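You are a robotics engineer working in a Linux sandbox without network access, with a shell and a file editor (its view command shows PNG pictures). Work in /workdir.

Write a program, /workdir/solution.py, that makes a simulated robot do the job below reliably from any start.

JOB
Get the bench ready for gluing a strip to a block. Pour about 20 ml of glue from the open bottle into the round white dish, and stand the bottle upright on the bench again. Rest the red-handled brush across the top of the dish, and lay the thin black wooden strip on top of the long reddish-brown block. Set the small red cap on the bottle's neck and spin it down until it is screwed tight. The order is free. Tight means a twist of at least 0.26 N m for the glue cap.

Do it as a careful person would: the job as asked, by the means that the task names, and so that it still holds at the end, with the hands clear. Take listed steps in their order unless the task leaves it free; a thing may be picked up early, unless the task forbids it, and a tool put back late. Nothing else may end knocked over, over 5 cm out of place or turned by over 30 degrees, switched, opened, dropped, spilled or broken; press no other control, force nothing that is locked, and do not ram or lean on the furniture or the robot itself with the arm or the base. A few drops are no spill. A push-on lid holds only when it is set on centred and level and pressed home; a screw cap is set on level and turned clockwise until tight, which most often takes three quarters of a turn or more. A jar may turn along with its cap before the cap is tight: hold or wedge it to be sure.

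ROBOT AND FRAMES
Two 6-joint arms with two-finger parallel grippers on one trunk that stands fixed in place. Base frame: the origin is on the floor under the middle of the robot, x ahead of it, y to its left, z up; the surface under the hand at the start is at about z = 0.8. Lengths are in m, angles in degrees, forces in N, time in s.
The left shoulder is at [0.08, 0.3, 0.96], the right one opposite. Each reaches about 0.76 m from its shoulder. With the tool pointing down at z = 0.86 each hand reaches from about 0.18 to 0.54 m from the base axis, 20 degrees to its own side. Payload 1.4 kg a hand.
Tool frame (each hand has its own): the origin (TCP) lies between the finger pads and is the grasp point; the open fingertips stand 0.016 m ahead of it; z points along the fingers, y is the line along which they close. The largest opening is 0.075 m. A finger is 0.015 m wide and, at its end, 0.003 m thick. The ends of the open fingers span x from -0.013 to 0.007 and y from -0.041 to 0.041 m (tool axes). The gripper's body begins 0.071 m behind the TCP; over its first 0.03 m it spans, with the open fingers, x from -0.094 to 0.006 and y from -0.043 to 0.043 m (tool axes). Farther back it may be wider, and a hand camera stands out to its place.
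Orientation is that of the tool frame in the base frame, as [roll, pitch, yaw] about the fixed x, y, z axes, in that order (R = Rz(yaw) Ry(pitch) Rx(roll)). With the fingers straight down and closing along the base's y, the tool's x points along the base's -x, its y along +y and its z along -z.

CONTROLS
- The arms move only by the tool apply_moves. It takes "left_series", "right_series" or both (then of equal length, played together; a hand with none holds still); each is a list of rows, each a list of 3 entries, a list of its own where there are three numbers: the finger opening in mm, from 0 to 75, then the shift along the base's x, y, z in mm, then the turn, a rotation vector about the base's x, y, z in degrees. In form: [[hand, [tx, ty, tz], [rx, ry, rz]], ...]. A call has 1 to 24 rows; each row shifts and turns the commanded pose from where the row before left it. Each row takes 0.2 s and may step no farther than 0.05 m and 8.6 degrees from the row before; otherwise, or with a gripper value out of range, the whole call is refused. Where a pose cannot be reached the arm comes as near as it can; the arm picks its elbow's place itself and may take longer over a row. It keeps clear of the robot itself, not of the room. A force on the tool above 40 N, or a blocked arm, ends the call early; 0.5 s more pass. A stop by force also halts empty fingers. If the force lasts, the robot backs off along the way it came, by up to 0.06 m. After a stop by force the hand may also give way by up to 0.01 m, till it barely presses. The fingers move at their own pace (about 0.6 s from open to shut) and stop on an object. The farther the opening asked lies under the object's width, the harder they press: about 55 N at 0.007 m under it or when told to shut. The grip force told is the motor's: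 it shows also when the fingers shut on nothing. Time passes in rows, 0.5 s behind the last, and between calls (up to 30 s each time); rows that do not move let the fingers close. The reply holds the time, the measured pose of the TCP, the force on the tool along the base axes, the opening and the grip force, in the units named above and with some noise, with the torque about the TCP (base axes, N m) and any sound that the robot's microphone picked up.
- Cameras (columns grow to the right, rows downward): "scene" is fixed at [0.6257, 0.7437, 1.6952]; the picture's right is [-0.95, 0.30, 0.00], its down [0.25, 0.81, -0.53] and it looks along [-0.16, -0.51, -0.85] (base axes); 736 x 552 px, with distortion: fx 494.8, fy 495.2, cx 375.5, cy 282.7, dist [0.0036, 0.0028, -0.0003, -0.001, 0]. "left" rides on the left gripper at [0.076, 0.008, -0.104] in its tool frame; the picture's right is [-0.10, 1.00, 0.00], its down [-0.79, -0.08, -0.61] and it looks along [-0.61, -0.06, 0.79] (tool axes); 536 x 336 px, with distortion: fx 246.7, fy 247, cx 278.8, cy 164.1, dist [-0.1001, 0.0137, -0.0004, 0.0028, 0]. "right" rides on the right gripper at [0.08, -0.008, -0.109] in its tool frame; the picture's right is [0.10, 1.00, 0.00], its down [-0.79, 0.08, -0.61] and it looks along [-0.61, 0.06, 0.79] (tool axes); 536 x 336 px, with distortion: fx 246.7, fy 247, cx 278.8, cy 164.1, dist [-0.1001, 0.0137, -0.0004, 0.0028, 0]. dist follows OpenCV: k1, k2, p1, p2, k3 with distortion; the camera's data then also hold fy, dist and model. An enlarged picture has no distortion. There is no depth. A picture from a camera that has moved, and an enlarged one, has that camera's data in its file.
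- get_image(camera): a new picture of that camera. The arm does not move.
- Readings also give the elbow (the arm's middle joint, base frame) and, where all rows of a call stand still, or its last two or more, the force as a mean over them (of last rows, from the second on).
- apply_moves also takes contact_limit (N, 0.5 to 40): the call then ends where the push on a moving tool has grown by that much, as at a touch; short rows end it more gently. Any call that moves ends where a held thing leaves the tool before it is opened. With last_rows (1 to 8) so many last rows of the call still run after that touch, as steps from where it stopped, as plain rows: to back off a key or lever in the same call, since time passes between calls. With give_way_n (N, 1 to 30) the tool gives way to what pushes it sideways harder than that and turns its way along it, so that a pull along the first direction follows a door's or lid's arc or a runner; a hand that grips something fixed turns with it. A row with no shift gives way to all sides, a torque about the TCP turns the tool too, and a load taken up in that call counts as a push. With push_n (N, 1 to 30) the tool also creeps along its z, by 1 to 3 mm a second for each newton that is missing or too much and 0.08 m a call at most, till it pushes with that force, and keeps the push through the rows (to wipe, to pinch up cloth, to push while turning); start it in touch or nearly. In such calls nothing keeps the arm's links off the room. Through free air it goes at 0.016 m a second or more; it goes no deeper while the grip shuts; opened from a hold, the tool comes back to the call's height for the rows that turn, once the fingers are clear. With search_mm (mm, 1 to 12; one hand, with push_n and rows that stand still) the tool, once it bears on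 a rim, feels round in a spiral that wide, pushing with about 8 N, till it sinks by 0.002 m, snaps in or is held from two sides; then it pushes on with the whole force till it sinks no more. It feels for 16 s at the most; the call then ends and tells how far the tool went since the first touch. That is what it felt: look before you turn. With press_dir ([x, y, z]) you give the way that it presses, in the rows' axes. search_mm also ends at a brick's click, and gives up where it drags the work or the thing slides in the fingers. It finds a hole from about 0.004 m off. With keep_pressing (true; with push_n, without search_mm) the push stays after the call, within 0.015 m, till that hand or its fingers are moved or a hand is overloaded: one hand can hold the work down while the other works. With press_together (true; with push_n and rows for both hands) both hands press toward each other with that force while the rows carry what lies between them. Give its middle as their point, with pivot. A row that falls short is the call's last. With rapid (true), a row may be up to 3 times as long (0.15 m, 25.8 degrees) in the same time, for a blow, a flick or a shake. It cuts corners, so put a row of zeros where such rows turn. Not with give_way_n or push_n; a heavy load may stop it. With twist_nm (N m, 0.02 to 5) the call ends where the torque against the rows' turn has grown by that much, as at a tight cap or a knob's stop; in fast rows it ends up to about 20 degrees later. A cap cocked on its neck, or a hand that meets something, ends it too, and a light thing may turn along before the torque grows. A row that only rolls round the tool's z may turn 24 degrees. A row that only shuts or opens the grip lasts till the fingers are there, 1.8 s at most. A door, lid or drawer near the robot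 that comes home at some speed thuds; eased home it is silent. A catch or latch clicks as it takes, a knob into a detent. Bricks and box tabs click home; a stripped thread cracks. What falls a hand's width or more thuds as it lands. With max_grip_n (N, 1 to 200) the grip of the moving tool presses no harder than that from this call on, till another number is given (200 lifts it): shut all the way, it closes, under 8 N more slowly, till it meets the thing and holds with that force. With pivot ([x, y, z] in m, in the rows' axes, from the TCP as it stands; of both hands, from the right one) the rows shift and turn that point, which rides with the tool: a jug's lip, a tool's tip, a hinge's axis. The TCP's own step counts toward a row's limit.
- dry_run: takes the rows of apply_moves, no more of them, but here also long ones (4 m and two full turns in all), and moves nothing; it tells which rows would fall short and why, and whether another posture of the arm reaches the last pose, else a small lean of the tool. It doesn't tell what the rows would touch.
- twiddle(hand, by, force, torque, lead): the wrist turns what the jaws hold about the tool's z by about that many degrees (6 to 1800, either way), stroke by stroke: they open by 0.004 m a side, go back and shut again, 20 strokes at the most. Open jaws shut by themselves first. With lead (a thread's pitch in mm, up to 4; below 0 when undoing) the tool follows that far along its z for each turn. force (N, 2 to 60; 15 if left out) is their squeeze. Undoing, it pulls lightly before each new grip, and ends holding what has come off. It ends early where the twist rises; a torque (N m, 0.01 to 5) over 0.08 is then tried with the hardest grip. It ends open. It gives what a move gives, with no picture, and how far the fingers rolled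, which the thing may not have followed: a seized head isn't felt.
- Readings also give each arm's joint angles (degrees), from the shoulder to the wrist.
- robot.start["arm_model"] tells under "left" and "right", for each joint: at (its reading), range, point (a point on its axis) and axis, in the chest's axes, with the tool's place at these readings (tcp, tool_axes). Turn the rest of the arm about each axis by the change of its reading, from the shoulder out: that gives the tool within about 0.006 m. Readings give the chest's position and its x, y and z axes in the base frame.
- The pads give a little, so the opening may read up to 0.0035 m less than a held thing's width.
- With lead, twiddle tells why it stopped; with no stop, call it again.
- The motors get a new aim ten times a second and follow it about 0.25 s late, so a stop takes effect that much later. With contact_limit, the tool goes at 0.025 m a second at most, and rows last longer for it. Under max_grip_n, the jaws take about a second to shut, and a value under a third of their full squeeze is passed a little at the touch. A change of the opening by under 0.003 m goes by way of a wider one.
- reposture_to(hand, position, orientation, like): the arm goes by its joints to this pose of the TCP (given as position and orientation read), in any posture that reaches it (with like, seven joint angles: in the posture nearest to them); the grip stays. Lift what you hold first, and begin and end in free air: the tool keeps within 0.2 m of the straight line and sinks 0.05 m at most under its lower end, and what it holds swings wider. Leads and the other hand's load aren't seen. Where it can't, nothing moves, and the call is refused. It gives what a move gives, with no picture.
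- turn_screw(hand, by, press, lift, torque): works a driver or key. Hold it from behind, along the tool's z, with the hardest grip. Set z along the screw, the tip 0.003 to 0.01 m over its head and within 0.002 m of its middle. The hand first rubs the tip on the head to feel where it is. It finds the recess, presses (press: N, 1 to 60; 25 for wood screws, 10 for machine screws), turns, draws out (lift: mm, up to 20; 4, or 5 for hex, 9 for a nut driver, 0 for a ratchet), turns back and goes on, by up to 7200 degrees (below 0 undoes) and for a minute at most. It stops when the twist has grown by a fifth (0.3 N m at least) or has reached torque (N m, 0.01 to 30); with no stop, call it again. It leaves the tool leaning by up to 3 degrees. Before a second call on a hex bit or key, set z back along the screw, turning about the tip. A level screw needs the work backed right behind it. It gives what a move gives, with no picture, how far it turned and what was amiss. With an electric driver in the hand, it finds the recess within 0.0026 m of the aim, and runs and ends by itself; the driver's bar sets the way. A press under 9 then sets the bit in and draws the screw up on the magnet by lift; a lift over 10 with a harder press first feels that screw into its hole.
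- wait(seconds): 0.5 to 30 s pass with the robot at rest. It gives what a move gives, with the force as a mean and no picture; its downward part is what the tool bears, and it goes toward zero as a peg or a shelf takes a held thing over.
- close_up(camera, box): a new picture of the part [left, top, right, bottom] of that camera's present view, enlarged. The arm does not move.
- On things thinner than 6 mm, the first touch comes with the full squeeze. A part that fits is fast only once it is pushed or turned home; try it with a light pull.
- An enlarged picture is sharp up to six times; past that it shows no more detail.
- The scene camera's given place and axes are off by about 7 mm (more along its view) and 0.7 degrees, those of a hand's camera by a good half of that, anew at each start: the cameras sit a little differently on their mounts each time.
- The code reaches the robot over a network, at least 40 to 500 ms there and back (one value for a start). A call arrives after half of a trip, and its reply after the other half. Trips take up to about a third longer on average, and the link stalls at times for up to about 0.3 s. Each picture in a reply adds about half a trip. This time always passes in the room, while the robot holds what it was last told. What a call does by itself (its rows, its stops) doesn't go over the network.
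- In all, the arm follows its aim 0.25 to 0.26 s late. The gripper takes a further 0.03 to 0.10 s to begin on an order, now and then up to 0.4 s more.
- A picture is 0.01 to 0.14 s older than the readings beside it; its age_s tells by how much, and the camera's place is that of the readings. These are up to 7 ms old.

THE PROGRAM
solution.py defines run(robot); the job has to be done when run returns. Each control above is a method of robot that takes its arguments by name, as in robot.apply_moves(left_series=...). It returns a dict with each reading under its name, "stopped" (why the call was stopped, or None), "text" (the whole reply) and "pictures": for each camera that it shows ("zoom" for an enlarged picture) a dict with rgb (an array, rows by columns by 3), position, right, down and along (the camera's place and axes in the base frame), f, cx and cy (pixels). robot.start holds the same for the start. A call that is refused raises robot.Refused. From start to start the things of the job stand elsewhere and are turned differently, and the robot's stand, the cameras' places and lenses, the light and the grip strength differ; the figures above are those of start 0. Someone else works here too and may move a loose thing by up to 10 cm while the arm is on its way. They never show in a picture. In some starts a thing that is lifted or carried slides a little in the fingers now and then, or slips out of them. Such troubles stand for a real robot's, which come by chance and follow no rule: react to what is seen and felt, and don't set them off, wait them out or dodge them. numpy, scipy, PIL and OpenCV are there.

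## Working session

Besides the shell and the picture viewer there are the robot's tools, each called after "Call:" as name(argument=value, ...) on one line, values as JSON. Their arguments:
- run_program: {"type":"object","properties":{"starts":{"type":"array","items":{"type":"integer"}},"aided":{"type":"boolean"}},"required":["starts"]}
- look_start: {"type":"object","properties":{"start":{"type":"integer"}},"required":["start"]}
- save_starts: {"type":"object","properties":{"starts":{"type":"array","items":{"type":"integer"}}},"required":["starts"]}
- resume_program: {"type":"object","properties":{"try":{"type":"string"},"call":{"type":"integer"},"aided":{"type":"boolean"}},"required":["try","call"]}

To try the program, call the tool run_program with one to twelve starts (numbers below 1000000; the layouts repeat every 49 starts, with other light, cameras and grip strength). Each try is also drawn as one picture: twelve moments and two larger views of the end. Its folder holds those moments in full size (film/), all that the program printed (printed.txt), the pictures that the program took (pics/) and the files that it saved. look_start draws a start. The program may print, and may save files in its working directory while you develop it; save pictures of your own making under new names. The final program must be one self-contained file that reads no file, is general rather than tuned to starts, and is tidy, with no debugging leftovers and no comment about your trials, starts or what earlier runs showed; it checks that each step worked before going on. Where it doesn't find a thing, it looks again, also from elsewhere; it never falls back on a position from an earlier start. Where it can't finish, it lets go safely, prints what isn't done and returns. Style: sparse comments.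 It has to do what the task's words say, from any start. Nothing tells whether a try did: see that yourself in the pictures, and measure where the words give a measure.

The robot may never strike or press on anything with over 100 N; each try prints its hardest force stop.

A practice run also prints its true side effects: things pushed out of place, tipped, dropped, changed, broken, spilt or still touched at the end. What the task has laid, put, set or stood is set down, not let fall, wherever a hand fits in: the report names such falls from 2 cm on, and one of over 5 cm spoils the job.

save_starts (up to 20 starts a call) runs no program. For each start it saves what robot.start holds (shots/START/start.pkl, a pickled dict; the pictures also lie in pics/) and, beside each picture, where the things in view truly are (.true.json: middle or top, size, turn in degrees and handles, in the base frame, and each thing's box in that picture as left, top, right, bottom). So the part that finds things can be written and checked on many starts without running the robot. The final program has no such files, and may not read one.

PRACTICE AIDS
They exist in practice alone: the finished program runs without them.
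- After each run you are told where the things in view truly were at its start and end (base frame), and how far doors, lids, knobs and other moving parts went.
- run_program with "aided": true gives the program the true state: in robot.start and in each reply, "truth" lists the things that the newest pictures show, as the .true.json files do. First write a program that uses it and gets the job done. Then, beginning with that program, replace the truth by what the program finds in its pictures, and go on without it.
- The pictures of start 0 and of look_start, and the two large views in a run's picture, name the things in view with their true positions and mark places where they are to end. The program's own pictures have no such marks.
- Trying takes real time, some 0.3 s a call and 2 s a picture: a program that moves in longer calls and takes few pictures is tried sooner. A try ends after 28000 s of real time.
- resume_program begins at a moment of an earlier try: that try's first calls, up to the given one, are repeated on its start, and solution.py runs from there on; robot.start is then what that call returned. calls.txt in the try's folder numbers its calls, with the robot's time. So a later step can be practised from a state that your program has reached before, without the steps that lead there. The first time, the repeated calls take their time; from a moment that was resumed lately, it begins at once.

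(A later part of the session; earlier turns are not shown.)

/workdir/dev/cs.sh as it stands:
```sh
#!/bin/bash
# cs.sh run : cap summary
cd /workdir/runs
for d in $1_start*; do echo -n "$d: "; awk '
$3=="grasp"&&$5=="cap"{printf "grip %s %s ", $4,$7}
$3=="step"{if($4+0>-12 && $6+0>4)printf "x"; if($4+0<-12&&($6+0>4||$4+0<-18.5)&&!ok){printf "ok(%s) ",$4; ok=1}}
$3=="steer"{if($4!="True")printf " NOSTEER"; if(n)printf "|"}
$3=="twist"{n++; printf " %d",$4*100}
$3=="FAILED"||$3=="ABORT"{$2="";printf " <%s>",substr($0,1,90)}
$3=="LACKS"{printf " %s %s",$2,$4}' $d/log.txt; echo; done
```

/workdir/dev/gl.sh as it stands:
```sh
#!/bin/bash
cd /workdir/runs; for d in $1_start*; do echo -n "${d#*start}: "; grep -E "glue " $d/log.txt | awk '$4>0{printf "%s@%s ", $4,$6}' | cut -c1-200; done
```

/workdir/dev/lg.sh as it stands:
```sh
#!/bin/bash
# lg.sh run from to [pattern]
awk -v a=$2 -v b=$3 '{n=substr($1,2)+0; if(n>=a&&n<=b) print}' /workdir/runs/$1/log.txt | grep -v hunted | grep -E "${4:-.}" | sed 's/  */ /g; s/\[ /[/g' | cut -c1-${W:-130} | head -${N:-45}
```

Call:
run_program(starts=[47,96,145,194,13,111], aided=true)

```text
start 47: the program ran to its end; ended at 562 s after 333 calls; force stops 0; side effects: none; picture: runs/066_start47/film.png
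truly, at the start (base frame, m): glue bottle middle [0.635, 0.045, 0.857], turned -133.0 degrees; glue dish middle [0.765, -0.139, 0.817], turned -157.0 degrees; cork-faced assembly bench top [0.54, 0.12, 0.8], turned -180.0 degrees; glue brush middle [0.624, 0.325, 0.808], turned -11.0 degrees; ebony strip middle [0.54, 0.123, 0.803], turned 161.0 degrees; mahogany block middle [0.483, -0.264, 0.809], turned 37.0 degrees; glue cap middle [0.589, 0.22, 0.812], turned -180.0 degrees; felt buffing block middle [0.759, 0.24, 0.815], turned -180.0 degrees
truly, at the end (base frame, m): glue bottle middle [0.437, -0.075, 0.857], turned -127.0 degrees; glue dish middle [0.765, -0.139, 0.817], turned -157.0 degrees; cork-faced assembly bench top [0.54, 0.12, 0.8], turned -180.0 degrees; glue brush middle [0.758, -0.144, 0.842], turned -178.0 degrees; ebony strip middle [0.481, -0.265, 0.821], turned 37.0 degrees; mahogany block middle [0.483, -0.264, 0.809], turned 37.0 degrees; glue cap middle [0.437, -0.075, 0.906], turned -156.0 degrees
lacks [] poured 20.9 cpu 40 wall 704

start 96: the program ran to its end; ended at 563 s after 345 calls; force stops 0; side effects: none; picture: runs/066_start96/film.png
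truly, at the start (base frame, m): glue bottle middle [0.635, 0.045, 0.857], turned -133.0 degrees; glue dish middle [0.765, -0.139, 0.817], turned -157.0 degrees; cork-faced assembly bench top [0.54, 0.12, 0.8], turned -180.0 degrees; glue brush middle [0.624, 0.325, 0.808], turned -11.0 degrees; ebony strip middle [0.54, 0.123, 0.803], turned 161.0 degrees; mahogany block middle [0.483, -0.264, 0.809], turned 37.0 degrees; glue cap middle [0.589, 0.22, 0.812], turned -180.0 degrees; felt buffing block middle [0.759, 0.24, 0.815], turned -180.0 degrees
truly, at the end (base frame, m): glue bottle middle [0.44, -0.042, 0.857], turned -122.0 degrees; glue dish middle [0.765, -0.139, 0.817], turned -157.0 degrees; cork-faced assembly bench top [0.54, 0.12, 0.8], turned -180.0 degrees; glue brush middle [0.762, -0.139, 0.842], turned -169.0 degrees; ebony strip middle [0.482, -0.266, 0.821], turned 37.0 degrees; mahogany block middle [0.483, -0.264, 0.809], turned 37.0 degrees; glue cap middle [0.44, -0.042, 0.906], turned -153.0 degrees
lacks [] poured 23.0 cpu 42 wall 613

start 145: the program ran to its end; ended at 537 s after 341 calls; force stops 0; side effects: none; picture: runs/066_start145/film.png
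truly, at the start (base frame, m): glue bottle middle [0.635, 0.045, 0.857], turned -133.0 degrees; glue dish middle [0.765, -0.139, 0.817], turned -157.0 degrees; cork-faced assembly bench top [0.54, 0.12, 0.8], turned -180.0 degrees; glue brush middle [0.624, 0.325, 0.808], turned -11.0 degrees; ebony strip middle [0.54, 0.123, 0.803], turned 161.0 degrees; mahogany block middle [0.483, -0.264, 0.809], turned 37.0 degrees; glue cap middle [0.589, 0.22, 0.812], turned -180.0 degrees; felt buffing block middle [0.759, 0.24, 0.815], turned -180.0 degrees
truly, at the end (base frame, m): glue bottle middle [0.434, -0.032, 0.857], turned -124.0 degrees; glue dish middle [0.765, -0.139, 0.817], turned -157.0 degrees; cork-faced assembly bench top [0.54, 0.12, 0.8], turned -180.0 degrees; glue brush middle [0.763, -0.139, 0.842], turned -168.0 degrees; ebony strip middle [0.483, -0.266, 0.821], turned -143.0 degrees; mahogany block middle [0.483, -0.264, 0.809], turned 37.0 degrees; glue cap middle [0.434, -0.032, 0.906], turned -155.0 degrees
lacks [] poured 19.9 cpu 40 wall 653

start 194: the program ran to its end; ended at 566 s after 326 calls; force stops 0; side effects: none; picture: runs/066_start194/film.png
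truly, at the start (base frame, m): glue bottle middle [0.635, 0.045, 0.857], turned -133.0 degrees; glue dish middle [0.765, -0.139, 0.817], turned -157.0 degrees; cork-faced assembly bench top [0.54, 0.12, 0.8], turned -180.0 degrees; glue brush middle [0.624, 0.325, 0.808], turned -11.0 degrees; ebony strip middle [0.54, 0.123, 0.803], turned 161.0 degrees; mahogany block middle [0.483, -0.264, 0.809], turned 37.0 degrees; glue cap middle [0.589, 0.22, 0.812], turned -180.0 degrees; felt buffing block middle [0.759, 0.24, 0.815], turned -180.0 degrees
truly, at the end (base frame, m): glue bottle middle [0.442, -0.043, 0.857], turned -123.0 degrees; glue dish middle [0.765, -0.139, 0.817], turned -157.0 degrees; cork-faced assembly bench top [0.54, 0.12, 0.8], turned -180.0 degrees; glue brush middle [0.764, -0.139, 0.842], turned -169.0 degrees; ebony strip middle [0.485, -0.264, 0.821], turned 38.0 degrees; mahogany block middle [0.483, -0.264, 0.809], turned 37.0 degrees; glue cap middle [0.442, -0.043, 0.906], turned -156.0 degrees
lacks [] poured 22.0 cpu 38 wall 602

start 13: the program ran to its end; ended at 493 s after 298 calls; force stops 0; side effects: none; picture: runs/066_start13/film.png
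truly, at the start (base frame, m): glue bottle middle [0.602, 0.0, 0.857], turned 28.0 degrees; glue dish middle [0.717, -0.23, 0.817], turned 149.0 degrees; cork-faced assembly bench top [0.49, -0.03, 0.8], turned -180.0 degrees; glue brush middle [0.51, 0.22, 0.808], turned 15.0 degrees; ebony strip middle [0.338, -0.148, 0.803], turned -94.0 degrees; mahogany block middle [0.49, -0.259, 0.809], turned 80.0 degrees; glue cap middle [0.521, 0.07, 0.812], turned -180.0 degrees; felt buffing block middle [0.691, 0.09, 0.815], turned -180.0 degrees
truly, at the end (base frame, m): glue bottle middle [0.343, -0.253, 0.857], turned 25.0 degrees; glue dish middle [0.717, -0.23, 0.817], turned 149.0 degrees; cork-faced assembly bench top [0.49, -0.03, 0.8], turned -180.0 degrees; glue brush middle [0.717, -0.223, 0.842], turned -2.0 degrees; ebony strip middle [0.491, -0.261, 0.821], turned -100.0 degrees; mahogany block middle [0.49, -0.259, 0.809], turned 80.0 degrees; glue cap middle [0.343, -0.253, 0.906], turned 171.0 degrees
lacks [] poured 19.9 cpu 36 wall 581

start 111: the program ran to its end; ended at 472 s after 301 calls; force stops 0; side effects: none; picture: runs/066_start111/film.png
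truly, at the start (base frame, m): glue bottle middle [0.602, 0.0, 0.857], turned 28.0 degrees; glue dish middle [0.717, -0.23, 0.817], turned 149.0 degrees; cork-faced assembly bench top [0.49, -0.03, 0.8], turned -180.0 degrees; glue brush middle [0.51, 0.22, 0.808], turned 15.0 degrees; ebony strip middle [0.338, -0.148, 0.803], turned -94.0 degrees; mahogany block middle [0.49, -0.259, 0.809], turned 80.0 degrees; glue cap middle [0.521, 0.07, 0.812], turned -180.0 degrees; felt buffing block middle [0.691, 0.09, 0.815], turned -180.0 degrees
truly, at the end (base frame, m): glue bottle middle [0.327, -0.226, 0.857], turned 54.0 degrees; glue dish middle [0.717, -0.23, 0.817], turned 149.0 degrees; cork-faced assembly bench top [0.49, -0.03, 0.8], turned -180.0 degrees; glue brush middle [0.51, 0.22, 0.808], turned 15.0 degrees; ebony strip middle [0.491, -0.26, 0.821], turned -100.0 degrees; mahogany block middle [0.49, -0.259, 0.809], turned 80.0 degrees; glue cap middle [0.327, -0.226, 0.909], turned -111.0 degrees
tighten failed: the bottle has moved
tighten failed: a straight move leaves the arm's reach
tighten failed: the bottle has moved
tighten failed: the bottle has moved
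tighten failed: the fingers did not close on the bottle
tighten failed: the fingers did not close on the bottle
ABORT too many failures
```

```bash
cd /workdir/dev; ./gl.sh 066; ./cs.sh 066; N=120 W=170 ./lg.sh 066_start111 150 400 | grep -v -E "step|glue"
```

```text
111: 0.3@86.0 2.0@87.0 5.0@88.1 10.7@89.6 17.2@89.9 20.9@68.7 
13: 0.5@83.7 3.2@85.6 5.1@86.3 7.6@87.3 13.5@88.4 19.3@88.4 19.9@68.9 
145: 1.2@85.9 4.0@87.0 6.6@88.4 12.2@89.4 13.5@89.5 15.6@90.0 18.3@89.9 19.9@68.4 
194: 0.3@85.7 2.3@87.3 4.6@88.4 8.0@89.5 16.2@90.5 22.0@68.3 
47: 0.1@84.2 2.6@86.1 5.0@87.3 9.1@88.2 12.7@89.2 14.1@89.2 16.2@89.4 17.8@89.4 19.9@89.2 20.9@68.2 
96: 8.7@85.7 8.2@86.3 8.4@86.9 8.7@88.2 15.6@89.4 18.3@89.4 23.0@68.5 
066_start111: grip right 30 xxxxxok(-19.2)  <[216  FAILED tighten the bottle has moved> <[243  FAILED tighten a straight move leaves the arm's reach> <[256  FAILED tighten the bottle has moved> <[262  FAILED tighten the bottle has moved> <[284  FAILED tighten the fingers did not close on the bottle> <[301  FAILED tighten the fingers did not close on the bottle> <[301  ABORT too many failures>
066_start13: grip right 30 xok(-18.3)  3 4 6 6| 8 10 8 3| 5 8 5 6| 7 5 5 6| 26 32 40 43 46 492s] []
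066_start145: grip left 30 xok(-18.7)  8 6 6 4| 6 5 6 8| 7 2 6 6| 6 4 5 6| 20 28 38 40 42 45 50 536s] []
066_start194: grip left 30 ok(-18.4)  6 8 4 3| 3 6 4 0| 6 3 4 3| 6 6 6 6| 22 26 33 18 35 47 40 48 564s] []
066_start47: grip left 30 ok(-19.2)  4 4 6 6| 7 7 6 12| 2 7 8 5| 4 6 6 3| 24 32 39 44 48 561s] []
066_start96: grip left 30 xok(-18.6)  4 4 8 4| 0 6 6 8| 3 6 6 7| 3 6 8 1| 23 28 38 36 43 49 563s] []
[152 234s] hold cap 1.00 change [-0. -0. 0.1] [0. -0. 0.] belief [2.8 3. -2.3] lean 0/3 w 0.0274
[159 241s] peck true [2.9 -0.8] belief [0.8 0.2] z 3 2.1 tilt 3 0
[164 247s] hold cap 1.00 change [-0. -0. 0.] [0. -0. 0.] belief [3.2 3.3 -2.1] lean 0/3 w 0.0274
[166 250s] peck true [1. -0.3] belief [0.1 -0.1] z 3 1.5 tilt 3 0
[171 256s] hold cap 1.00 change [-0. -0. 0.] [-0. -0. 0.] belief [3. 2.8 -2.4] lean 0/3 w 0.0274
[178 263s] peck true [2.5 1.4] belief [1. 1.1] z 2 0.9 tilt 3 0
[183 269s] hold cap 1.00 change [-0.1 -0. 0. ] [-0. 0. 0.] belief [3.2 2.8 -2.1] lean 0/3 w 0.0274
[186 273s] peck true [2.9 -0.8] belief [1.6 -0.4] z 3 1.8 tilt 3 0
[191 279s] hold cap 1.00 change [-0. -0. -0.] [0. -0. 0.] belief [3.1 2.7 -2. ] lean 0/2 w 0.0274
[193 281s] peck true [0. 0.] belief [-1. 0.7] z 3 1.4 tilt 3 0
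[204 294s] released right
[204 294s] END set_cap
[204 294s] BEGIN tighten
[214 315s] confirm cap 0.00 0.05 bare 0.29 [-10.2 -38.4 0. ] lean 0/21 was [-10.2 -38.4 0. ] lean 0/21
[215 315s] seek cap False [-10.2 -38.4 0. ] lean 0/21
[216 317s] grasp right bottle tilt -55 x 0 False [9.7 -16.3 -3. ] lean 0/20 w 0.075 drift [-2.8 3.6 -0.9]
[216 317s] FAILED tighten the bottle has moved
[222 324s] BEGIN tighten
[230 345s] confirm strip 0.98 0.98 bare 0.11 [1.8 -0.7 0.5] 0d lean 0/0 was [1.8 1.1 0.5] -0d lean 0/0
[243 386s] FAILED tighten a straight move leaves the arm's reach
[249 392s] confirm bottle 0.21 0.56 bare 0.53 [22.8 -16.3 0. ] lean 0/0 was [18.4 -26. 0. ] lean 0/0
[249 392s] confirm cap 0.00 0.08 bare 0.16 [14.8 -26.4 -1. ] lean 0/0 was [14.8 -26.4 -1. ] lean 0/0
[250 392s] seek cap True [2.7 -0.4 -1. ] lean 0/0
[250 392s] BEGIN tighten
[254 402s] confirm bottle 0.09 0.33 bare 0.59 [19.6 -5.5 0. ] lean 0/0 was [18.4 -26. 0. ] lean 0/0
[255 402s] seek bottle True [2.5 -1. 0. ] lean 0/0
[255 402s] confirm brush 0.86 0.84 bare 0.15 [-1.2 -2.9 0. ] -1d lean 0/0 was [-1.4 -1.8 0. ] 1d lean 0/0
[256 403s] grasp right bottle tilt -55 x 0 False [2.5 -1. 0. ] lean 0/0 w 0.0749 drift [-3.6 -1.1 0. ]
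[256 403s] FAILED tighten the bottle has moved
[257 407s] BEGIN tighten
[262 415s] grasp right bottle tilt -55 x -1 False [2.5 -1. 0. ] lean 0/0 w 0.0749 drift [-4.4 0.4 -0.2]
[262 415s] FAILED tighten the bottle has moved
[268 418s] BEGIN tighten
[271 423s] confirm strip 0.97 0.57 bare 0.19 [4.1 -0.4 0.5] -1d lean 0/0 was [1.8 1.1 0.5] -0d lean 0/0
[273 424s] confirm strip 0.97 0.54 bare 0.19 [4.6 -0.4 0.5] 0d lean 0/0 was [1.8 1.1 0.5] -0d lean 0/0
[276 430s] confirm bottle 0.49 0.97 bare 0.09 [6.2 3.2 0. ] lean 0/0 was [4.8 1.4 0. ] lean 0/0
[276 430s] confirm strip 0.88 0.85 bare 0.11 [2.5 1.1 0.5] -1d lean 0/0 was [1.8 1.1 0.5] -0d lean 0/0
[284 443s] released right
[284 443s] FAILED tighten the fingers did not close on the bottle
[285 444s] BEGIN tighten
[293 454s] confirm strip 1.00 0.90 bare 0.11 [2. 0.8 0.5] -1d lean 0/0 was [1.8 1.1 0.5] -0d lean 0/0
[301 472s] released right
[301 472s] FAILED tighten the fingers did not close on the bottle
[301 472s] ABORT too many failures
```

View /workdir/runs/066_start111/film.png

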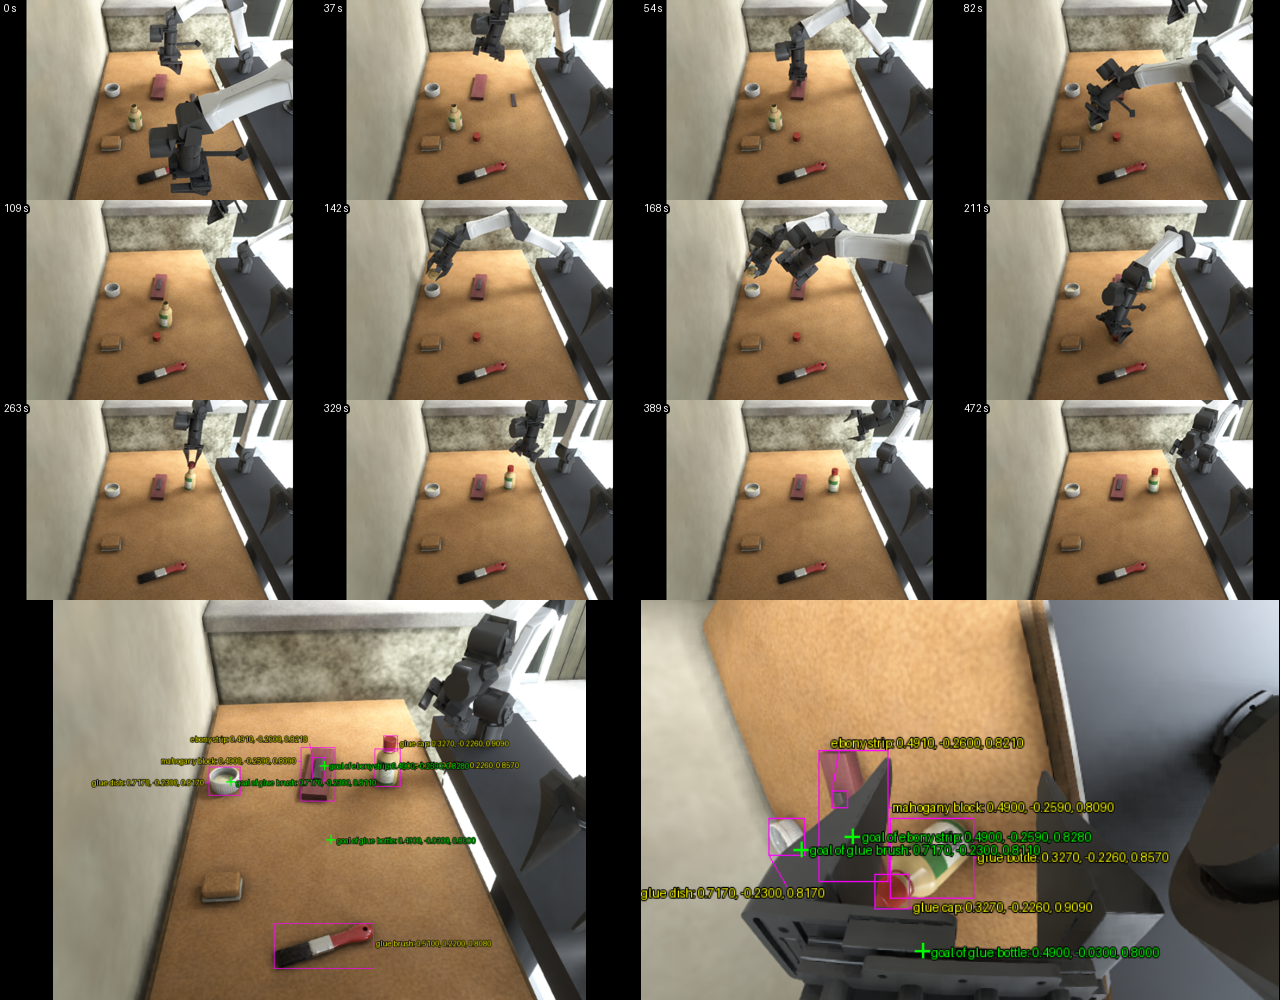

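```bash
cd /workdir; sed -n 45,340p src/g_hands.py
```

```text
    """The poses a long thing slides through while a finger pushes that far across it, that far from its middle."""
    gyration, poses = thing.size[0] ** 2 / 12, [np.tile(thing.T, (len(push), 1, 1))]
    for share in np.linspace(0, 1, 9)[1:]:
        x, y, _ = carry(inv(poses[-1]) @ thing.T, np.c_[along, share * push, 0 * push][:, None])[:, 0].T
        moved = y * gyration / (gyration + x ** 2) * (abs(x) < thing.size[0] / 2)
        poses.append(poses[-1] @ standing(0, moved, moved * x / gyration, 0))
    return np.array(poses)


class Hands:
    """Taking things up and setting them down, by way of other places on the bench where the reach demands it."""

    def __init__(self, rig, eyes):
        self.rig, self.eyes, self.arms = rig, eyes, list(rig.arms.values())
        self.whim = 0.0

    def risk(self, arm, tools, thing, support=None, alone=False, opening=None):
        """A cost for each tool pose at which the thing is taken or left; infinite where that cannot be."""
        shape, tools = tools.shape[:-2], tools.reshape(-1, 4, 4)
        partner = False if alone else mirrored(self.rig.other(arm).hand, PARK)
        q, back, up = (arm.posture(T) for T in (tools, drawn_back(tools, 0.035), shifted(tools, 0.02 * UP)))
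        spare = np.min([slack(q), slack(back) + 2 * DEG, slack(up) + 2 * DEG], 0)
        cost, reachable = np.full(len(q), np.inf), np.nonzero(spare > 2 * DEG)[0]
        for k in np.array_split(reachable, len(reachable) // 300 + 1) if len(reachable) else []:
            floor, room = np.min([self.rig.clearance(arm, postures[k], opening or HANDLING[thing.name][1], (None, None),
                                                     (thing, support), partner) for postures in (q, back)], 0)
            strain = ramp(spare[k], 16 * DEG, 2 * DEG) ** 2 + 1.5 * ramp(room, 0.025, 0.003) ** 2
            cost[k] = np.where((floor > 0.003) & (room > 0.003), strain + 0.1 * (1 + tools[k, 2, 2]), np.inf)
        return (cost + self.whim * self.rig.random.random(len(cost))).reshape(shape)

    def room(self, thing, poses, support=None):
        """How far the thing would be from the other things at each pose."""
        skin = carry(poses, thing.skin[::len(thing.skin) // 60 + 1])
        others = [other for other in self.rig.things.values() if other.T is not None and other not in (thing, support)]
        return np.min([other.distance(skin.reshape(-1, 3)).reshape(len(poses), -1).min(1) for other in others], 0)

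    def spots(self, thing):
        """Free places on the bench within both arms' workplace."""
        low, high, step = self.rig.low + 0.045, self.rig.high - 0.07, 0.035 if thing.round else 0.05
        poses = standing(*mesh(np.arange(max(low[0], 0.27), min(high[0], 0.62), step),
                               np.arange(max(low[1], -0.32), 0.37, step),
                               [0] if thing.round else np.arange(0, thing.symmetry - 0.01, 30 * DEG)))
        poses = np.concatenate([poses, standing(*thing.place[:2], heading(thing.T))[None]])
        on_bench = carry(poses, thing.skin)[..., 0].min(1) > self.rig.low[0] + 0.005
        return poses[on_bench & (self.room(thing, poses) > 0.025)]

    def plan(self, thing, finish, rolls=None):
        """The best first grip, given what it costs to finish with each arm and tilt, and the wrists' rolls for that.

        Returns the arm, the grip, and the places with their costs at which to leave the thing for
        another grip (None if this grip can finish). The arm is None if no grip reaches the thing.
        """
        def tables(poses, step):
            tools = poses[:, None, None] @ turns(thing, step)[:, None] @ grips(thing)
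            costs = np.array([self.risk(arm, tools, thing) for arm in self.arms]) + 2.5 * off_middle(grips(thing))
            last = costs + finish[:, None, None]
            for k, roll in enumerate(rolls or []):
                last[k] += 2 * ramp(abs(self.arms[k].posture(tools)[..., 5] - roll), 70 * DEG, 130 * DEG)
            return costs, last

        def choice(costs):
            a, _, k, t = np.unravel_index(np.argmin(costs), costs.shape)
            return self.arms[a], turns(thing, 5)[k] @ grips(thing)[t]

        here, direct = tables(thing.T[None], 5)
        if direct.min() < RELAY + 0.1 + finish.min():
            return *choice(direct), None
        spots = self.spots(thing)
        spots = spots[np.linalg.norm(spots[:, :3, 3] - thing.place, axis=1) > (0.03 if thing.round else 0)]
        way = 0.3 * np.linalg.norm(spots[:, :3, 3] - thing.place, axis=1)
        costs, last = tables(spots, 15)
        costs, lying = costs.min(2) + way[:, None], last.min((0, 2, 3))
        onward = (costs + lying[:, None]).min(1) + RELAY
        lying = np.minimum(lying, (costs + onward[:, None]).min((0, 2)))
        onward = (costs + lying[:, None]).min(1) + RELAY
        indirect = here + onward[:, None, None]
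        if min(direct.min(), indirect.min()) == np.inf:
            if onward.min() < np.inf and not thing.round:
                return None, None, None
            raise Trouble(f"no way to take the {thing.name} where it is needed")
        if direct.min() <= indirect.min():
            return *choice(direct), None
        return *choice(indirect), (spots, lying + way)

    def fetch(self, thing, finish, rolls=None):
        """Take the thing up in a grip that can finish, after shifting it if need be; returns the arm."""
        for _ in range(8):
            self.eyes.hunt(thing)
            arm, grip, relay = self.plan(thing, finish, rolls)
            if arm is None:
                self.rake(thing)
                continue
            self.rig.park(self.rig.other(arm))
            if self.grasp(arm, thing, grip):
                self.lift(arm)
                if relay is None:
                    return arm
                self.put(arm, lambda: relay)
        raise Trouble(f"the {thing.name} could not be brought within reach")

    def rake(self, thing):
        """Slide a flat thing that no grip reaches to a better place with the shut fingers."""
        rig, planned, options = self.rig, thing.T, []
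        along, push = mesh(np.array([-0.32, -0.18, 0, 0.18, 0.32]) * thing.size[0],
                           [-0.08, -0.05, -0.03, 0.03, 0.05, 0.08])
        passed = pushed(thing, along, push)
        room = self.room(thing, passed.reshape(-1, 4, 4)).reshape(len(passed), -1)
        free = (room > np.minimum(room[0] - 0.002, 0.006)).all(0)
        free &= (passed[-1, :, :2, 3] > rig.low + 0.04).all(1)
        tools = passed[-1, :, None, None] @ turns(thing)[:, None] @ grips(thing)
        after = np.min([self.risk(arm, tools, thing).min((1, 2)) for arm in self.arms], 0)
        azimuth, tilt, roll = mesh(np.arange(0, 360, 15) * DEG, np.array([0, 25, 40, 48, 55]) * DEG,
                                   np.arange(-80, 81, 40) * DEG)
        R = pointing(azimuth, tilt) @ rz(roll)
        tips = R @ box([-7, 7], [-4, 4], [16]).T
        shut = pose(R, 0.002 * UP - tips[np.arange(len(R)), :, np.argmin(tips[:, 2], 1)])
        way = np.sign(push)[:, None, None] * thing.T[:3, 1]
        touches = shifted(shut, (thing.place + along[:, None] * thing.T[:3, 0])[:, None] - way * thing.size[1] / 2)
        starts = shifted(touches, -way * (0.004 + thing.size[2] * np.maximum(1, 1.45 * np.tan(tilt)))[:, None])
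        ends = shifted(touches, way * abs(push)[:, None, None])
        for arm in self.arms:
            distance, now = (np.linalg.norm(T[..., :3, 3] - arm_base(arm.hand), axis=-1) for T in (passed[-1], thing.T))
            nearness = np.where(free & (distance < max(now, 0.58)), np.minimum(after, 30 * distance), np.inf)
            costs = self.risk(arm, starts, None, opening=0.002) + self.risk(arm, ends, thing, opening=0.002)
            costs += 0.2 * abs(roll) + (nearness + 3 * abs(push))[:, None]
            k = np.unravel_index(np.argmin(costs), costs.shape)
            options.append((costs[k], arm, starts[k], ends[k], passed[-1, k[0]]))
        cost, arm, start, end, result = min(options, key=lambda option: option[0])
        if cost == np.inf:
            raise Trouble(f"the {thing.name} is out of reach")
        rig.park(rig.other(arm))
        rig.fingers(arm, 0.002)
        rig.travel(arm, self.clear_of(arm, start, UP, 0.04), rest=2)
        if self.eyes.review([self.eyes.look(arm)], thing) and gap(planned, thing.T)[0] < 0.01:
            rig.slide(arm, start, 0.25, rest=1)
            rig.settle(arm, start, tries=2)
            rig.slide(arm, end, 0.2, touching=True)
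            thing.T, thing.lost = result, True
            rig.slide(arm, self.clear_of(arm, arm.T, UP, 0.07), 0.4, rest=2)
            self.eyes.seek(thing, [self.eyes.look(arm), self.eyes.around(thing)], 0.12)

    def clear_of(self, arm, T, way, distance):
        """A reachable pose about that far from T and roughly that way, with the same axes."""
        inward = unit((arm_base(arm.hand) - T[:3, 3]) * [1, 1, 0])
        ways = unit(np.array([way, way + 0.4 * inward, way + UP, way + inward, way - 0.4 * inward, way + 2 * inward]))
        poses = shifted(T, (np.array([1, 0.75, 0.5, 0.3])[:, None, None] * distance * ways).reshape(-1, 3))
        q = arm.posture(poses)
        room = self.rig.clearance(arm, q)[1]
        good = (slack(q) > 2 * DEG) & (room > min(0.012, room.max() - 0.001))
        return poses[np.argmax(good)]

    def grasp(self, arm, thing, grip):
        """Close the fingers on the thing; False if it turns out to be elsewhere."""
        rig, eyes, planned = self.rig, self.eyes, thing.T
        width, opening, squeeze, _ = HANDLING[thing.name]
        rig.fingers(arm, opening)
        T = thing.T @ grip
        rig.travel(arm, self.clear_of(arm, T, unit(UP - T[:3, 2]), 0.1), rest=2)
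        for back in (0.06 if thing.name == "bottle" else 0.035, 0.02, 0):
            if not eyes.review([eyes.look(arm)], thing):
                thing.lost = True
            moved, turned = gap(planned, thing.T)
            if thing.lost or moved > 0.012 or turned > 8 * DEG:
                rig.slide(arm, self.clear_of(arm, arm.T, -arm.T[:3, 2], 0.04))
                return False
            T = drawn_back(thing.T @ grip, back)
            if back > 0.03:
                rig.travel(arm, self.clear_of(arm, thing.T @ grip, -T[:3, 2], back), 0.6, rest=2)
            else:
                rig.slide(arm, T, 0.35, rest=2 if back else 1)
        rig.settle(arm, T, 0.0012, 3)
        rig.fingers(arm, 0, max_grip_n=45 if off_middle(grip) else squeeze)
        if not width - 0.006 < arm.width < width + 0.003:
            thing.lost = True
            self.release(arm, opening)
            raise Trouble(f"the fingers did not close on the {thing.name}")
        view = eyes.look(arm)
        thing.T = shifted(thing.T, arm.T[:3, 1] * [1, 1, 0] * -carry(inv(arm.T) @ thing.T, grip[:3, 3])[0, 1])
        eyes.review([view], thing)
        arm.held, arm.hold, thing.support = thing, inv(arm.T) @ thing.T, None
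        arm.first_hold = arm.hold
        arm.hold_bias = inv(arm.hold) @ eyes.in_hand(arm, view, arm.hold)[0]
        return True

    def examine(self, arm, focus=None):
        """Check the grip and the things around; True if the focus is in sight."""
        view = self.eyes.look(arm)
        if arm.width < HANDLING[arm.held.name][0] - 0.007:
            raise Trouble(f"the {arm.held.name} has slipped out")
        seen, edged = self.eyes.in_hand(arm, view, arm.hold @ arm.hold_bias)
        if edged > 0.45:
            arm.hold = seen @ inv(arm.hold_bias)
            arm.follow()
        return self.eyes.review([view], focus)

    def check_grip(self, arm):
        self.examine(arm)
        if gap(arm.hold, arm.first_hold)[0] > 0.012:
            raise Trouble(f"the {arm.held.name} has slid in the fingers")

    def lift(self, arm):
        T = self.clear_of(arm, arm.T, UP, 0.03)
        self.rig.slide(arm, T, 0.25, rest=1)
        self.rig.settle(arm, T, 0.005, 2)
        self.check_grip(arm)

    def landing(self, arm, poses, costs, support):
        """The best of some poses for the held thing; on the bench it may lean a little if it must."""
        thing = arm.held
        poses, costs = poses[np.argsort(costs)[:400]], np.sort(costs)[:400]
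        costs = costs + np.where(self.room(thing, poses, support) > 0.008, 0, np.inf)
        for give in (0,) if support else (0, 4, -4, 8, -8):
            tools = poses[:, None] @ turns(thing, 10) @ inv(arm.hold) @ pose(ry(give * DEG))
            swing = abs(arm.posture(tools) - arm.q).max(-1)
            total = costs[:, None] + self.risk(arm, tools, thing, support) + 0.1 * swing
            total += 2 * ramp(swing, 100 * DEG, 140 * DEG) * (thing.name == "bottle")
            if total.min() < np.inf:
                return tools[np.unravel_index(np.argmin(total), total.shape)] @ arm.hold
        raise Trouble(f"no place within reach for the {thing.name}")

    def bring(self, arm, goals, support=None):
        """Carry the held thing to just above the best of goals(), which gives poses and their costs; returns that."""
        rig, thing = self.rig, arm.held
        for _ in range(4):
            goal = self.landing(arm, *goals(), support)
            before = support and support.T
            rig.travel(arm, self.clear_of(arm, goal @ inv(arm.hold), UP, 0.025),
                       0.45 if thing.name == "bottle" else 0.7, rest=2)
            if not self.examine(arm, support) and support:
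                self.eyes.review([self.eyes.around(support)], support)
            if support and support.lost:
                raise Trouble(f"the {support.name} is gone")
            if support:
                if gap(before, support.T)[0] > 0.015 or gap(before, support.T)[1] > 10 * DEG:
                    continue
                goal = support.T @ inv(before) @ goal
            if self.room(thing, goal[None], support)[0] > 0.004 and slack(arm.posture(goal @ inv(arm.hold))) > 0:
                return goal
        raise Trouble(f"the {thing.name} could not be set down")

    def put(self, arm, goals, support=None):
        """Set the held thing down and let go."""
        self.lower(arm, self.bring(arm, goals, support) @ inv(arm.hold))
        arm.held.support = support
        self.release(arm)

    def lower(self, arm, T):
        """Come down to a pose, and on until the load rests."""
        above = shifted(T, 0.006 * UP)
        self.rig.slide(arm, above, 0.25, rest=1)
        self.rig.settle(arm, above, 0.002, 2)
        for depth in (0.003, 0.006, 0.01, 0.014):
            height = arm.T[2, 3]
            self.rig.slide(arm, shifted(T, -depth * UP), 0.12, rest=1, touching=True)
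            if arm.T[2, 3] > T[2, 3] - depth + 0.0025 or height - arm.T[2, 3] < 0.0008:
                break

    def release(self, arm, opening=None):
        """Open the fingers and draw back."""
        thing, T = arm.held, arm.T
        if thing:
            opening = HANDLING[thing.name][1]
            self.rig.slide(arm, shifted(T, (0.001 if thing.support else -0.002) * UP), 0.3, touching=True)
            thing.T = standing(*thing.place[:2], heading(thing.T), thing.level)
        arm.held = None
        self.rig.fingers(arm, opening)
        self.rig.slide(arm, self.clear_of(arm, T, -T[:3, 2], 0.06 if opening > 0.07 else 0.045), 0.35, rest=2)
        self.eyes.review([self.eyes.look(arm)], thing)

    def lay(self, thing, support, goals):
        """Move a thing onto a support, to one of goals()."""
        if support:
            self.eyes.hunt(support)
        poses, costs = goals()
        costs = costs + np.where(self.room(thing, poses, support) > 0.008, 0, np.inf)
        tools = poses[:, None, None] @ turns(thing)[:, None] @ grips(thing)
        finish = np.array([(self.risk(arm, tools, thing, support).min(1) + costs[:, None]).min(0) for arm in self.arms])
        self.put(self.fetch(thing, finish), goals, support)

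    def let_go(self, arm):
        """Set down whatever the hand still holds, and take it out of the way."""
        thing = arm.held
        if thing and arm.width < HANDLING[thing.name][0] - 0.007:
            arm.held, thing.lost = None, True
            thing.T = standing(*thing.place[:2], heading(thing.T))
            self.eyes.seek(thing, [self.eyes.look(arm), self.eyes.around(thing)], 0.16)
        if arm.held and thing.place[2] > BENCH + 0.004:
            spots = self.spots(thing)
            self.put(arm, lambda: (spots, 3 * np.linalg.norm(spots[:, :3, 3] - thing.place, axis=1)))
        elif arm.held:
            self.release(arm)
        elif arm.opening == 0:
            self.release(arm, 0.05 if arm.width > 0.004 else 0.002)
        self.rig.park(arm)
```

```bash
cd /workdir/runs/066_start111; ls | head -60 | tr '\n' ' '; sed -n 203,218p calls.txt | cut -c1-420; echo ...; sed -n 276,285p calls.txt | cut -c1-420; cat /workdir/dev/tools.py | head -84
```

```text
c214_cap.pkl c249_bottle.pkl c249_cap.pkl c254_bottle.pkl c271_strip.pkl c273_strip.pkl calls.txt film film.png glue.pkl h121_bottle.pkl h138_cap.pkl h140_cap.pkl h142_cap.pkl h144_cap.pkl h152_cap.pkl h164_cap.pkl h171_cap.pkl h183_cap.pkl h191_cap.pkl h30_strip.pkl h32_strip.pkl h34_strip.pkl h55_bottle.pkl h58_bottle.pkl h60_bottle.pkl h80_bottle.pkl h83_bottle.pkl h84_bottle.pkl h88_bottle.pkl h94_bottle.pkl hang.txt log.txt pics printed.txt solution.py state_127_set_cap.pkl state_19_lay_strip.pkl state_204_tighten.pkl state_222_tighten.pkl state_250_tighten.pkl state_257_tighten.pkl state_268_tighten.pkl state_285_tighten.pkl state_41_pour.pkl 203 294.2 s apply_moves
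204 294.3 s get_image
205 295.8 s apply_moves
206 299.4 s apply_moves
207 300.7 s apply_moves
208 300.8 s get_image
209 304.1 s apply_moves
210 307.5 s apply_moves
211 307.6 s get_image
212 311.4 s apply_moves
213 315.2 s apply_moves
214 315.3 s get_image
215 315.6 s close_up
216 317.0 s apply_moves
217 320.8 s apply_moves
218 323.8 s apply_moves
...
276 429.9 s get_image
277 434.4 s apply_moves
278 435.4 s apply_moves
279 436.2 s apply_moves
280 437.0 s apply_moves
281 440.2 s apply_moves
282 441.8 s apply_moves
283 442.6 s apply_moves
284 442.7 s get_image
285 443.9 s apply_moves

import pickle, time, os, faulthandler
HANG=[]
def rearm():
    if not HANG: HANG.append(open('hang.txt','w'))
    faulthandler.dump_traceback_later(240,file=HANG[0])
np.set_printoptions(precision=2,suppress=True,linewidth=200)
NM={'glue bottle':'bottle','glue dish':'dish','glue brush':'brush','ebony strip':'strip','mahogany block':'block','glue cap':'cap','felt buffing block':'felt'}
class Tap:
    def __init__(s,robot,count=0):
        s.r=robot; s.start=robot.start; s.Refused=robot.Refused; s.count=count; s.truth={}; s.log=[]; s.t=0; s.wall={}; s.note(robot.start)
    def note(s,r):
        s.t=r.get('time_s',s.t)
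        for t in r.get('truth',[]) or []:
            s.truth[NM.get(t['name'],t['name'])]=t
    def __getattr__(s,name):
        def f(**k):
            w=time.time(); t=s.t; rearm(); r=getattr(s.r,name)(**k); rearm(); s.count+=1; s.note(r); s.last=r; a=s.wall.setdefault(name,[0,0,0]); a[0]+=1; a[1]+=time.time()-w; a[2]+=s.t-t
            s.log.append((name,k,{a:b for a,b in r.items() if a!='pictures'}))
            if r.get('stopped'): print('STOP',s.count,r['stopped'][11:65])
            return r
        return f
    def pose(s,n):
        t=s.truth[n]; return standing(t['centre'][0],t['centre'][1],t['yaw']*DEG,t['foot_top_z'][0])
def use_truth(rig,names=None):
    for n,th in rig.things.items():
        if n in rig.robot.truth and (names is None or n in names): th.T=rig.robot.pose(n)
    b=rig.robot.truth.get('cork-faced assembly bench')
    if b: rig.low=np.array(b['top'][:2])-[.29,.62]; rig.high=np.array(b['top'][:2])+[.29,.62]
def save_state(rig,eyes,name,job=None,quiet=False):
    d=dict(count=rig.robot.count,truth=rig.robot.truth,low=rig.low,high=rig.high,
      arms={h:{k:(v.name if isinstance(v,Thing) else v) for k,v in vars(a).items()} for h,a in rig.arms.items()},
      things={n:{k:(v.name if isinstance(v,Thing) else v) for k,v in vars(t).items() if k not in('parts','probes','seed','fence','skin','ring','size')} for n,t in rig.things.items()},
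      grain=eyes.map.grain.astype(np.float16),known=eyes.map.known,scene_error=eyes.scene_error,oT=eyes.overview.T,start=rig.robot.start,axes=eyes.axes,job={k:v for k,v in vars(job).items() if isinstance(v,(int,float,bool,str,set,list,np.ndarray,np.bool_))} if job else {})
    pickle.dump(d,open(f'state_{name}.pkl','wb')); quiet or print('state',name,'call',rig.robot.count,'t',rig.robot.t)
def load_state(robot,path):
    d=pickle.load(open(path,'rb')); tap=Tap(robot,d['count']); tap.truth={**d['truth'],**tap.truth}; tap.start=d['start']
    rig=Rig(tap); eyes=Eyes(rig); rig.low,rig.high=(d['low'],d['high']) if 'low' in d else (np.array([d['wall']-.58,d['edge']]),np.array([d['wall'],d['edge']+1.24]))
    for n,t in d['things'].items(): vars(rig.things[n]).update(t); rig.things[n].support=rig.things.get(t.get('support'))
    for h,a in d['arms'].items():
        vars(rig.arms[h]).update(a); rig.arms[h].held=rig.things[a['held']] if a['held'] else None
    eyes.map.grain=d['grain'].astype(np.float32); eyes.map.known=d['known']; eyes.scene_error=d['scene_error']; eyes.overview.T=d['oT']; eyes.calibrated=True; eyes.axes=d.get('axes',{}); rig.saved=d.get('job',{})
    return rig,eyes
def keep(name,**k):
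    pickle.dump({a:(dict(rgb=v.rgb,f=v.f,c=v.c,dist=v.dist,T=v.T,cork=v.cork,hidden=np.packbits(v.hidden)) if isinstance(v,View) else v) for a,v in k.items()},open(name+'.pkl','wb'))
def pour_poses(lip,psi,sigma,theta):
    R=rz(psi)@ry(theta); return pose(R@rz(sigma),lip-(R@np.array([.011,0,.114])))
def ring(T,r,z): return carry(T,lathe((r,z[0]),(r,z[1])))
def extra(r): return [l for l in r['text'].split('\n') if not l.startswith(('left_','right_','chest','time_s','left joints','right joints'))]
def err(rig,th,T=None):
    T=th.T if T is None else T; t=rig.robot.truth.get(th.name)
    if t is None or T is None: return '?'
    d=(carry(T,th.size*UP/2)[0]-t['centre'])*1000; a='' if th.round else f" {((heading(T)-t['yaw']*DEG+th.symmetry/2)%th.symmetry-th.symmetry/2)/DEG:.0f}d"
    return f"{d.round(1)}{a} lean {lean(T)/DEG:.0f}/{t.get('tilt')}"
def spy(cls,name,after):
    f=getattr(cls,name)
    def g(s,*a,**k):
        r=f(s,*a,**k); after(s,r,*a,**k); return r
    setattr(cls,name,g)
def say(rig,*a):
    print(f'[{rig.robot.count} {rig.robot.t:.0f}s]',*a,file=open('log.txt','a'))
    if a[0] in ('TROUBLE','DONE'): print(f'[{rig.robot.count}]',*a)
def spies():
    def conf(s,r,th,views):
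        if r and (r[1]<.5 or r[2]<.4 or r[3]>(.45 if th.name in('bottle','felt') else .1) or gap(r[0],th.T)[0]>.006):
            say(s.rig,'  confirm',th.name,f'{r[1]:.2f} {r[2]:.2f} bare {r[3]:.2f}',err(s.rig,th,r[0]),'was',err(s.rig,th))
            if r[1]+r[2]<.7 or r[3]>(.5 if th.name in('bottle','felt') else .15): keep(f'c{s.rig.robot.count}_{th.name}',v=s.screened(views[0],th),T=th.T,fit=r[0],truth=s.rig.robot.truth.get(th.name))
    spy(Eyes,'confirm',conf)
    spy(Eyes,'look',lambda s,r,arm: s.calibrated and not r.located and say(s.rig,'  not located'))
    spy(Eyes,'seek',lambda s,r,th,*a,**k: s.rig.robot.t>34 and say(s.rig,'  seek',th.name,r,err(s.rig,th)))
    def hold(s,r,arm,view,guess):
        d=inv(guess)@r[0]; say(s.rig,'  hold',arm.held.name,f'{r[1]:.2f}','change',(d[:3,3]*1000).round(1),(rotvec(d[:3,:3])/DEG).round(),'belief',err(s.rig,arm.held,arm.T@arm.hold),'w',arm.width); keep(f'h{s.rig.robot.count}_{arm.held.name}',v=view,T=arm.T@guess,fit=arm.T@r[0],tool=arm.T)
    spy(Eyes,'in_hand',hold)
    spy(Hands,'rake',lambda s,r,th: say(s.rig,'pulled',th.name,th.place,err(s.rig,th)))
    spy(Hands,'grasp',lambda s,r,arm,th,g: say(s.rig,'grasp',arm.hand,th.name,f'tilt {np.arccos(np.clip(-g[2,2],-1,1))/DEG*-np.sign(g[2,0]):.0f} x {g[0,3]*1000:.0f}',r,err(s.rig,th),'w',arm.width,'drift',(arm.drift[:3,3]*1000).round(1)))
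    spy(Hands,'lower',lambda s,r,arm,T: say(s.rig,'lowered',((arm.T-T)[:3,3]*1000).round(1),arm.held and err(s.rig,arm.held)))
    spy(Hands,'release',lambda s,r,arm,*a: say(s.rig,'released',arm.hand))
    hunt=Eyes.hunt
    def h(s,th):
        if not th.known: hunt(s,th); say(s.rig,'hunted',th.name,err(s.rig,th))
    Eyes.hunt=h
def dev_attempt(rig,f):
    try: f(); say(rig,'DONE',f.__name__); return True
    except Trouble as e: say(rig,'TROUBLE',f.__name__,e)
```

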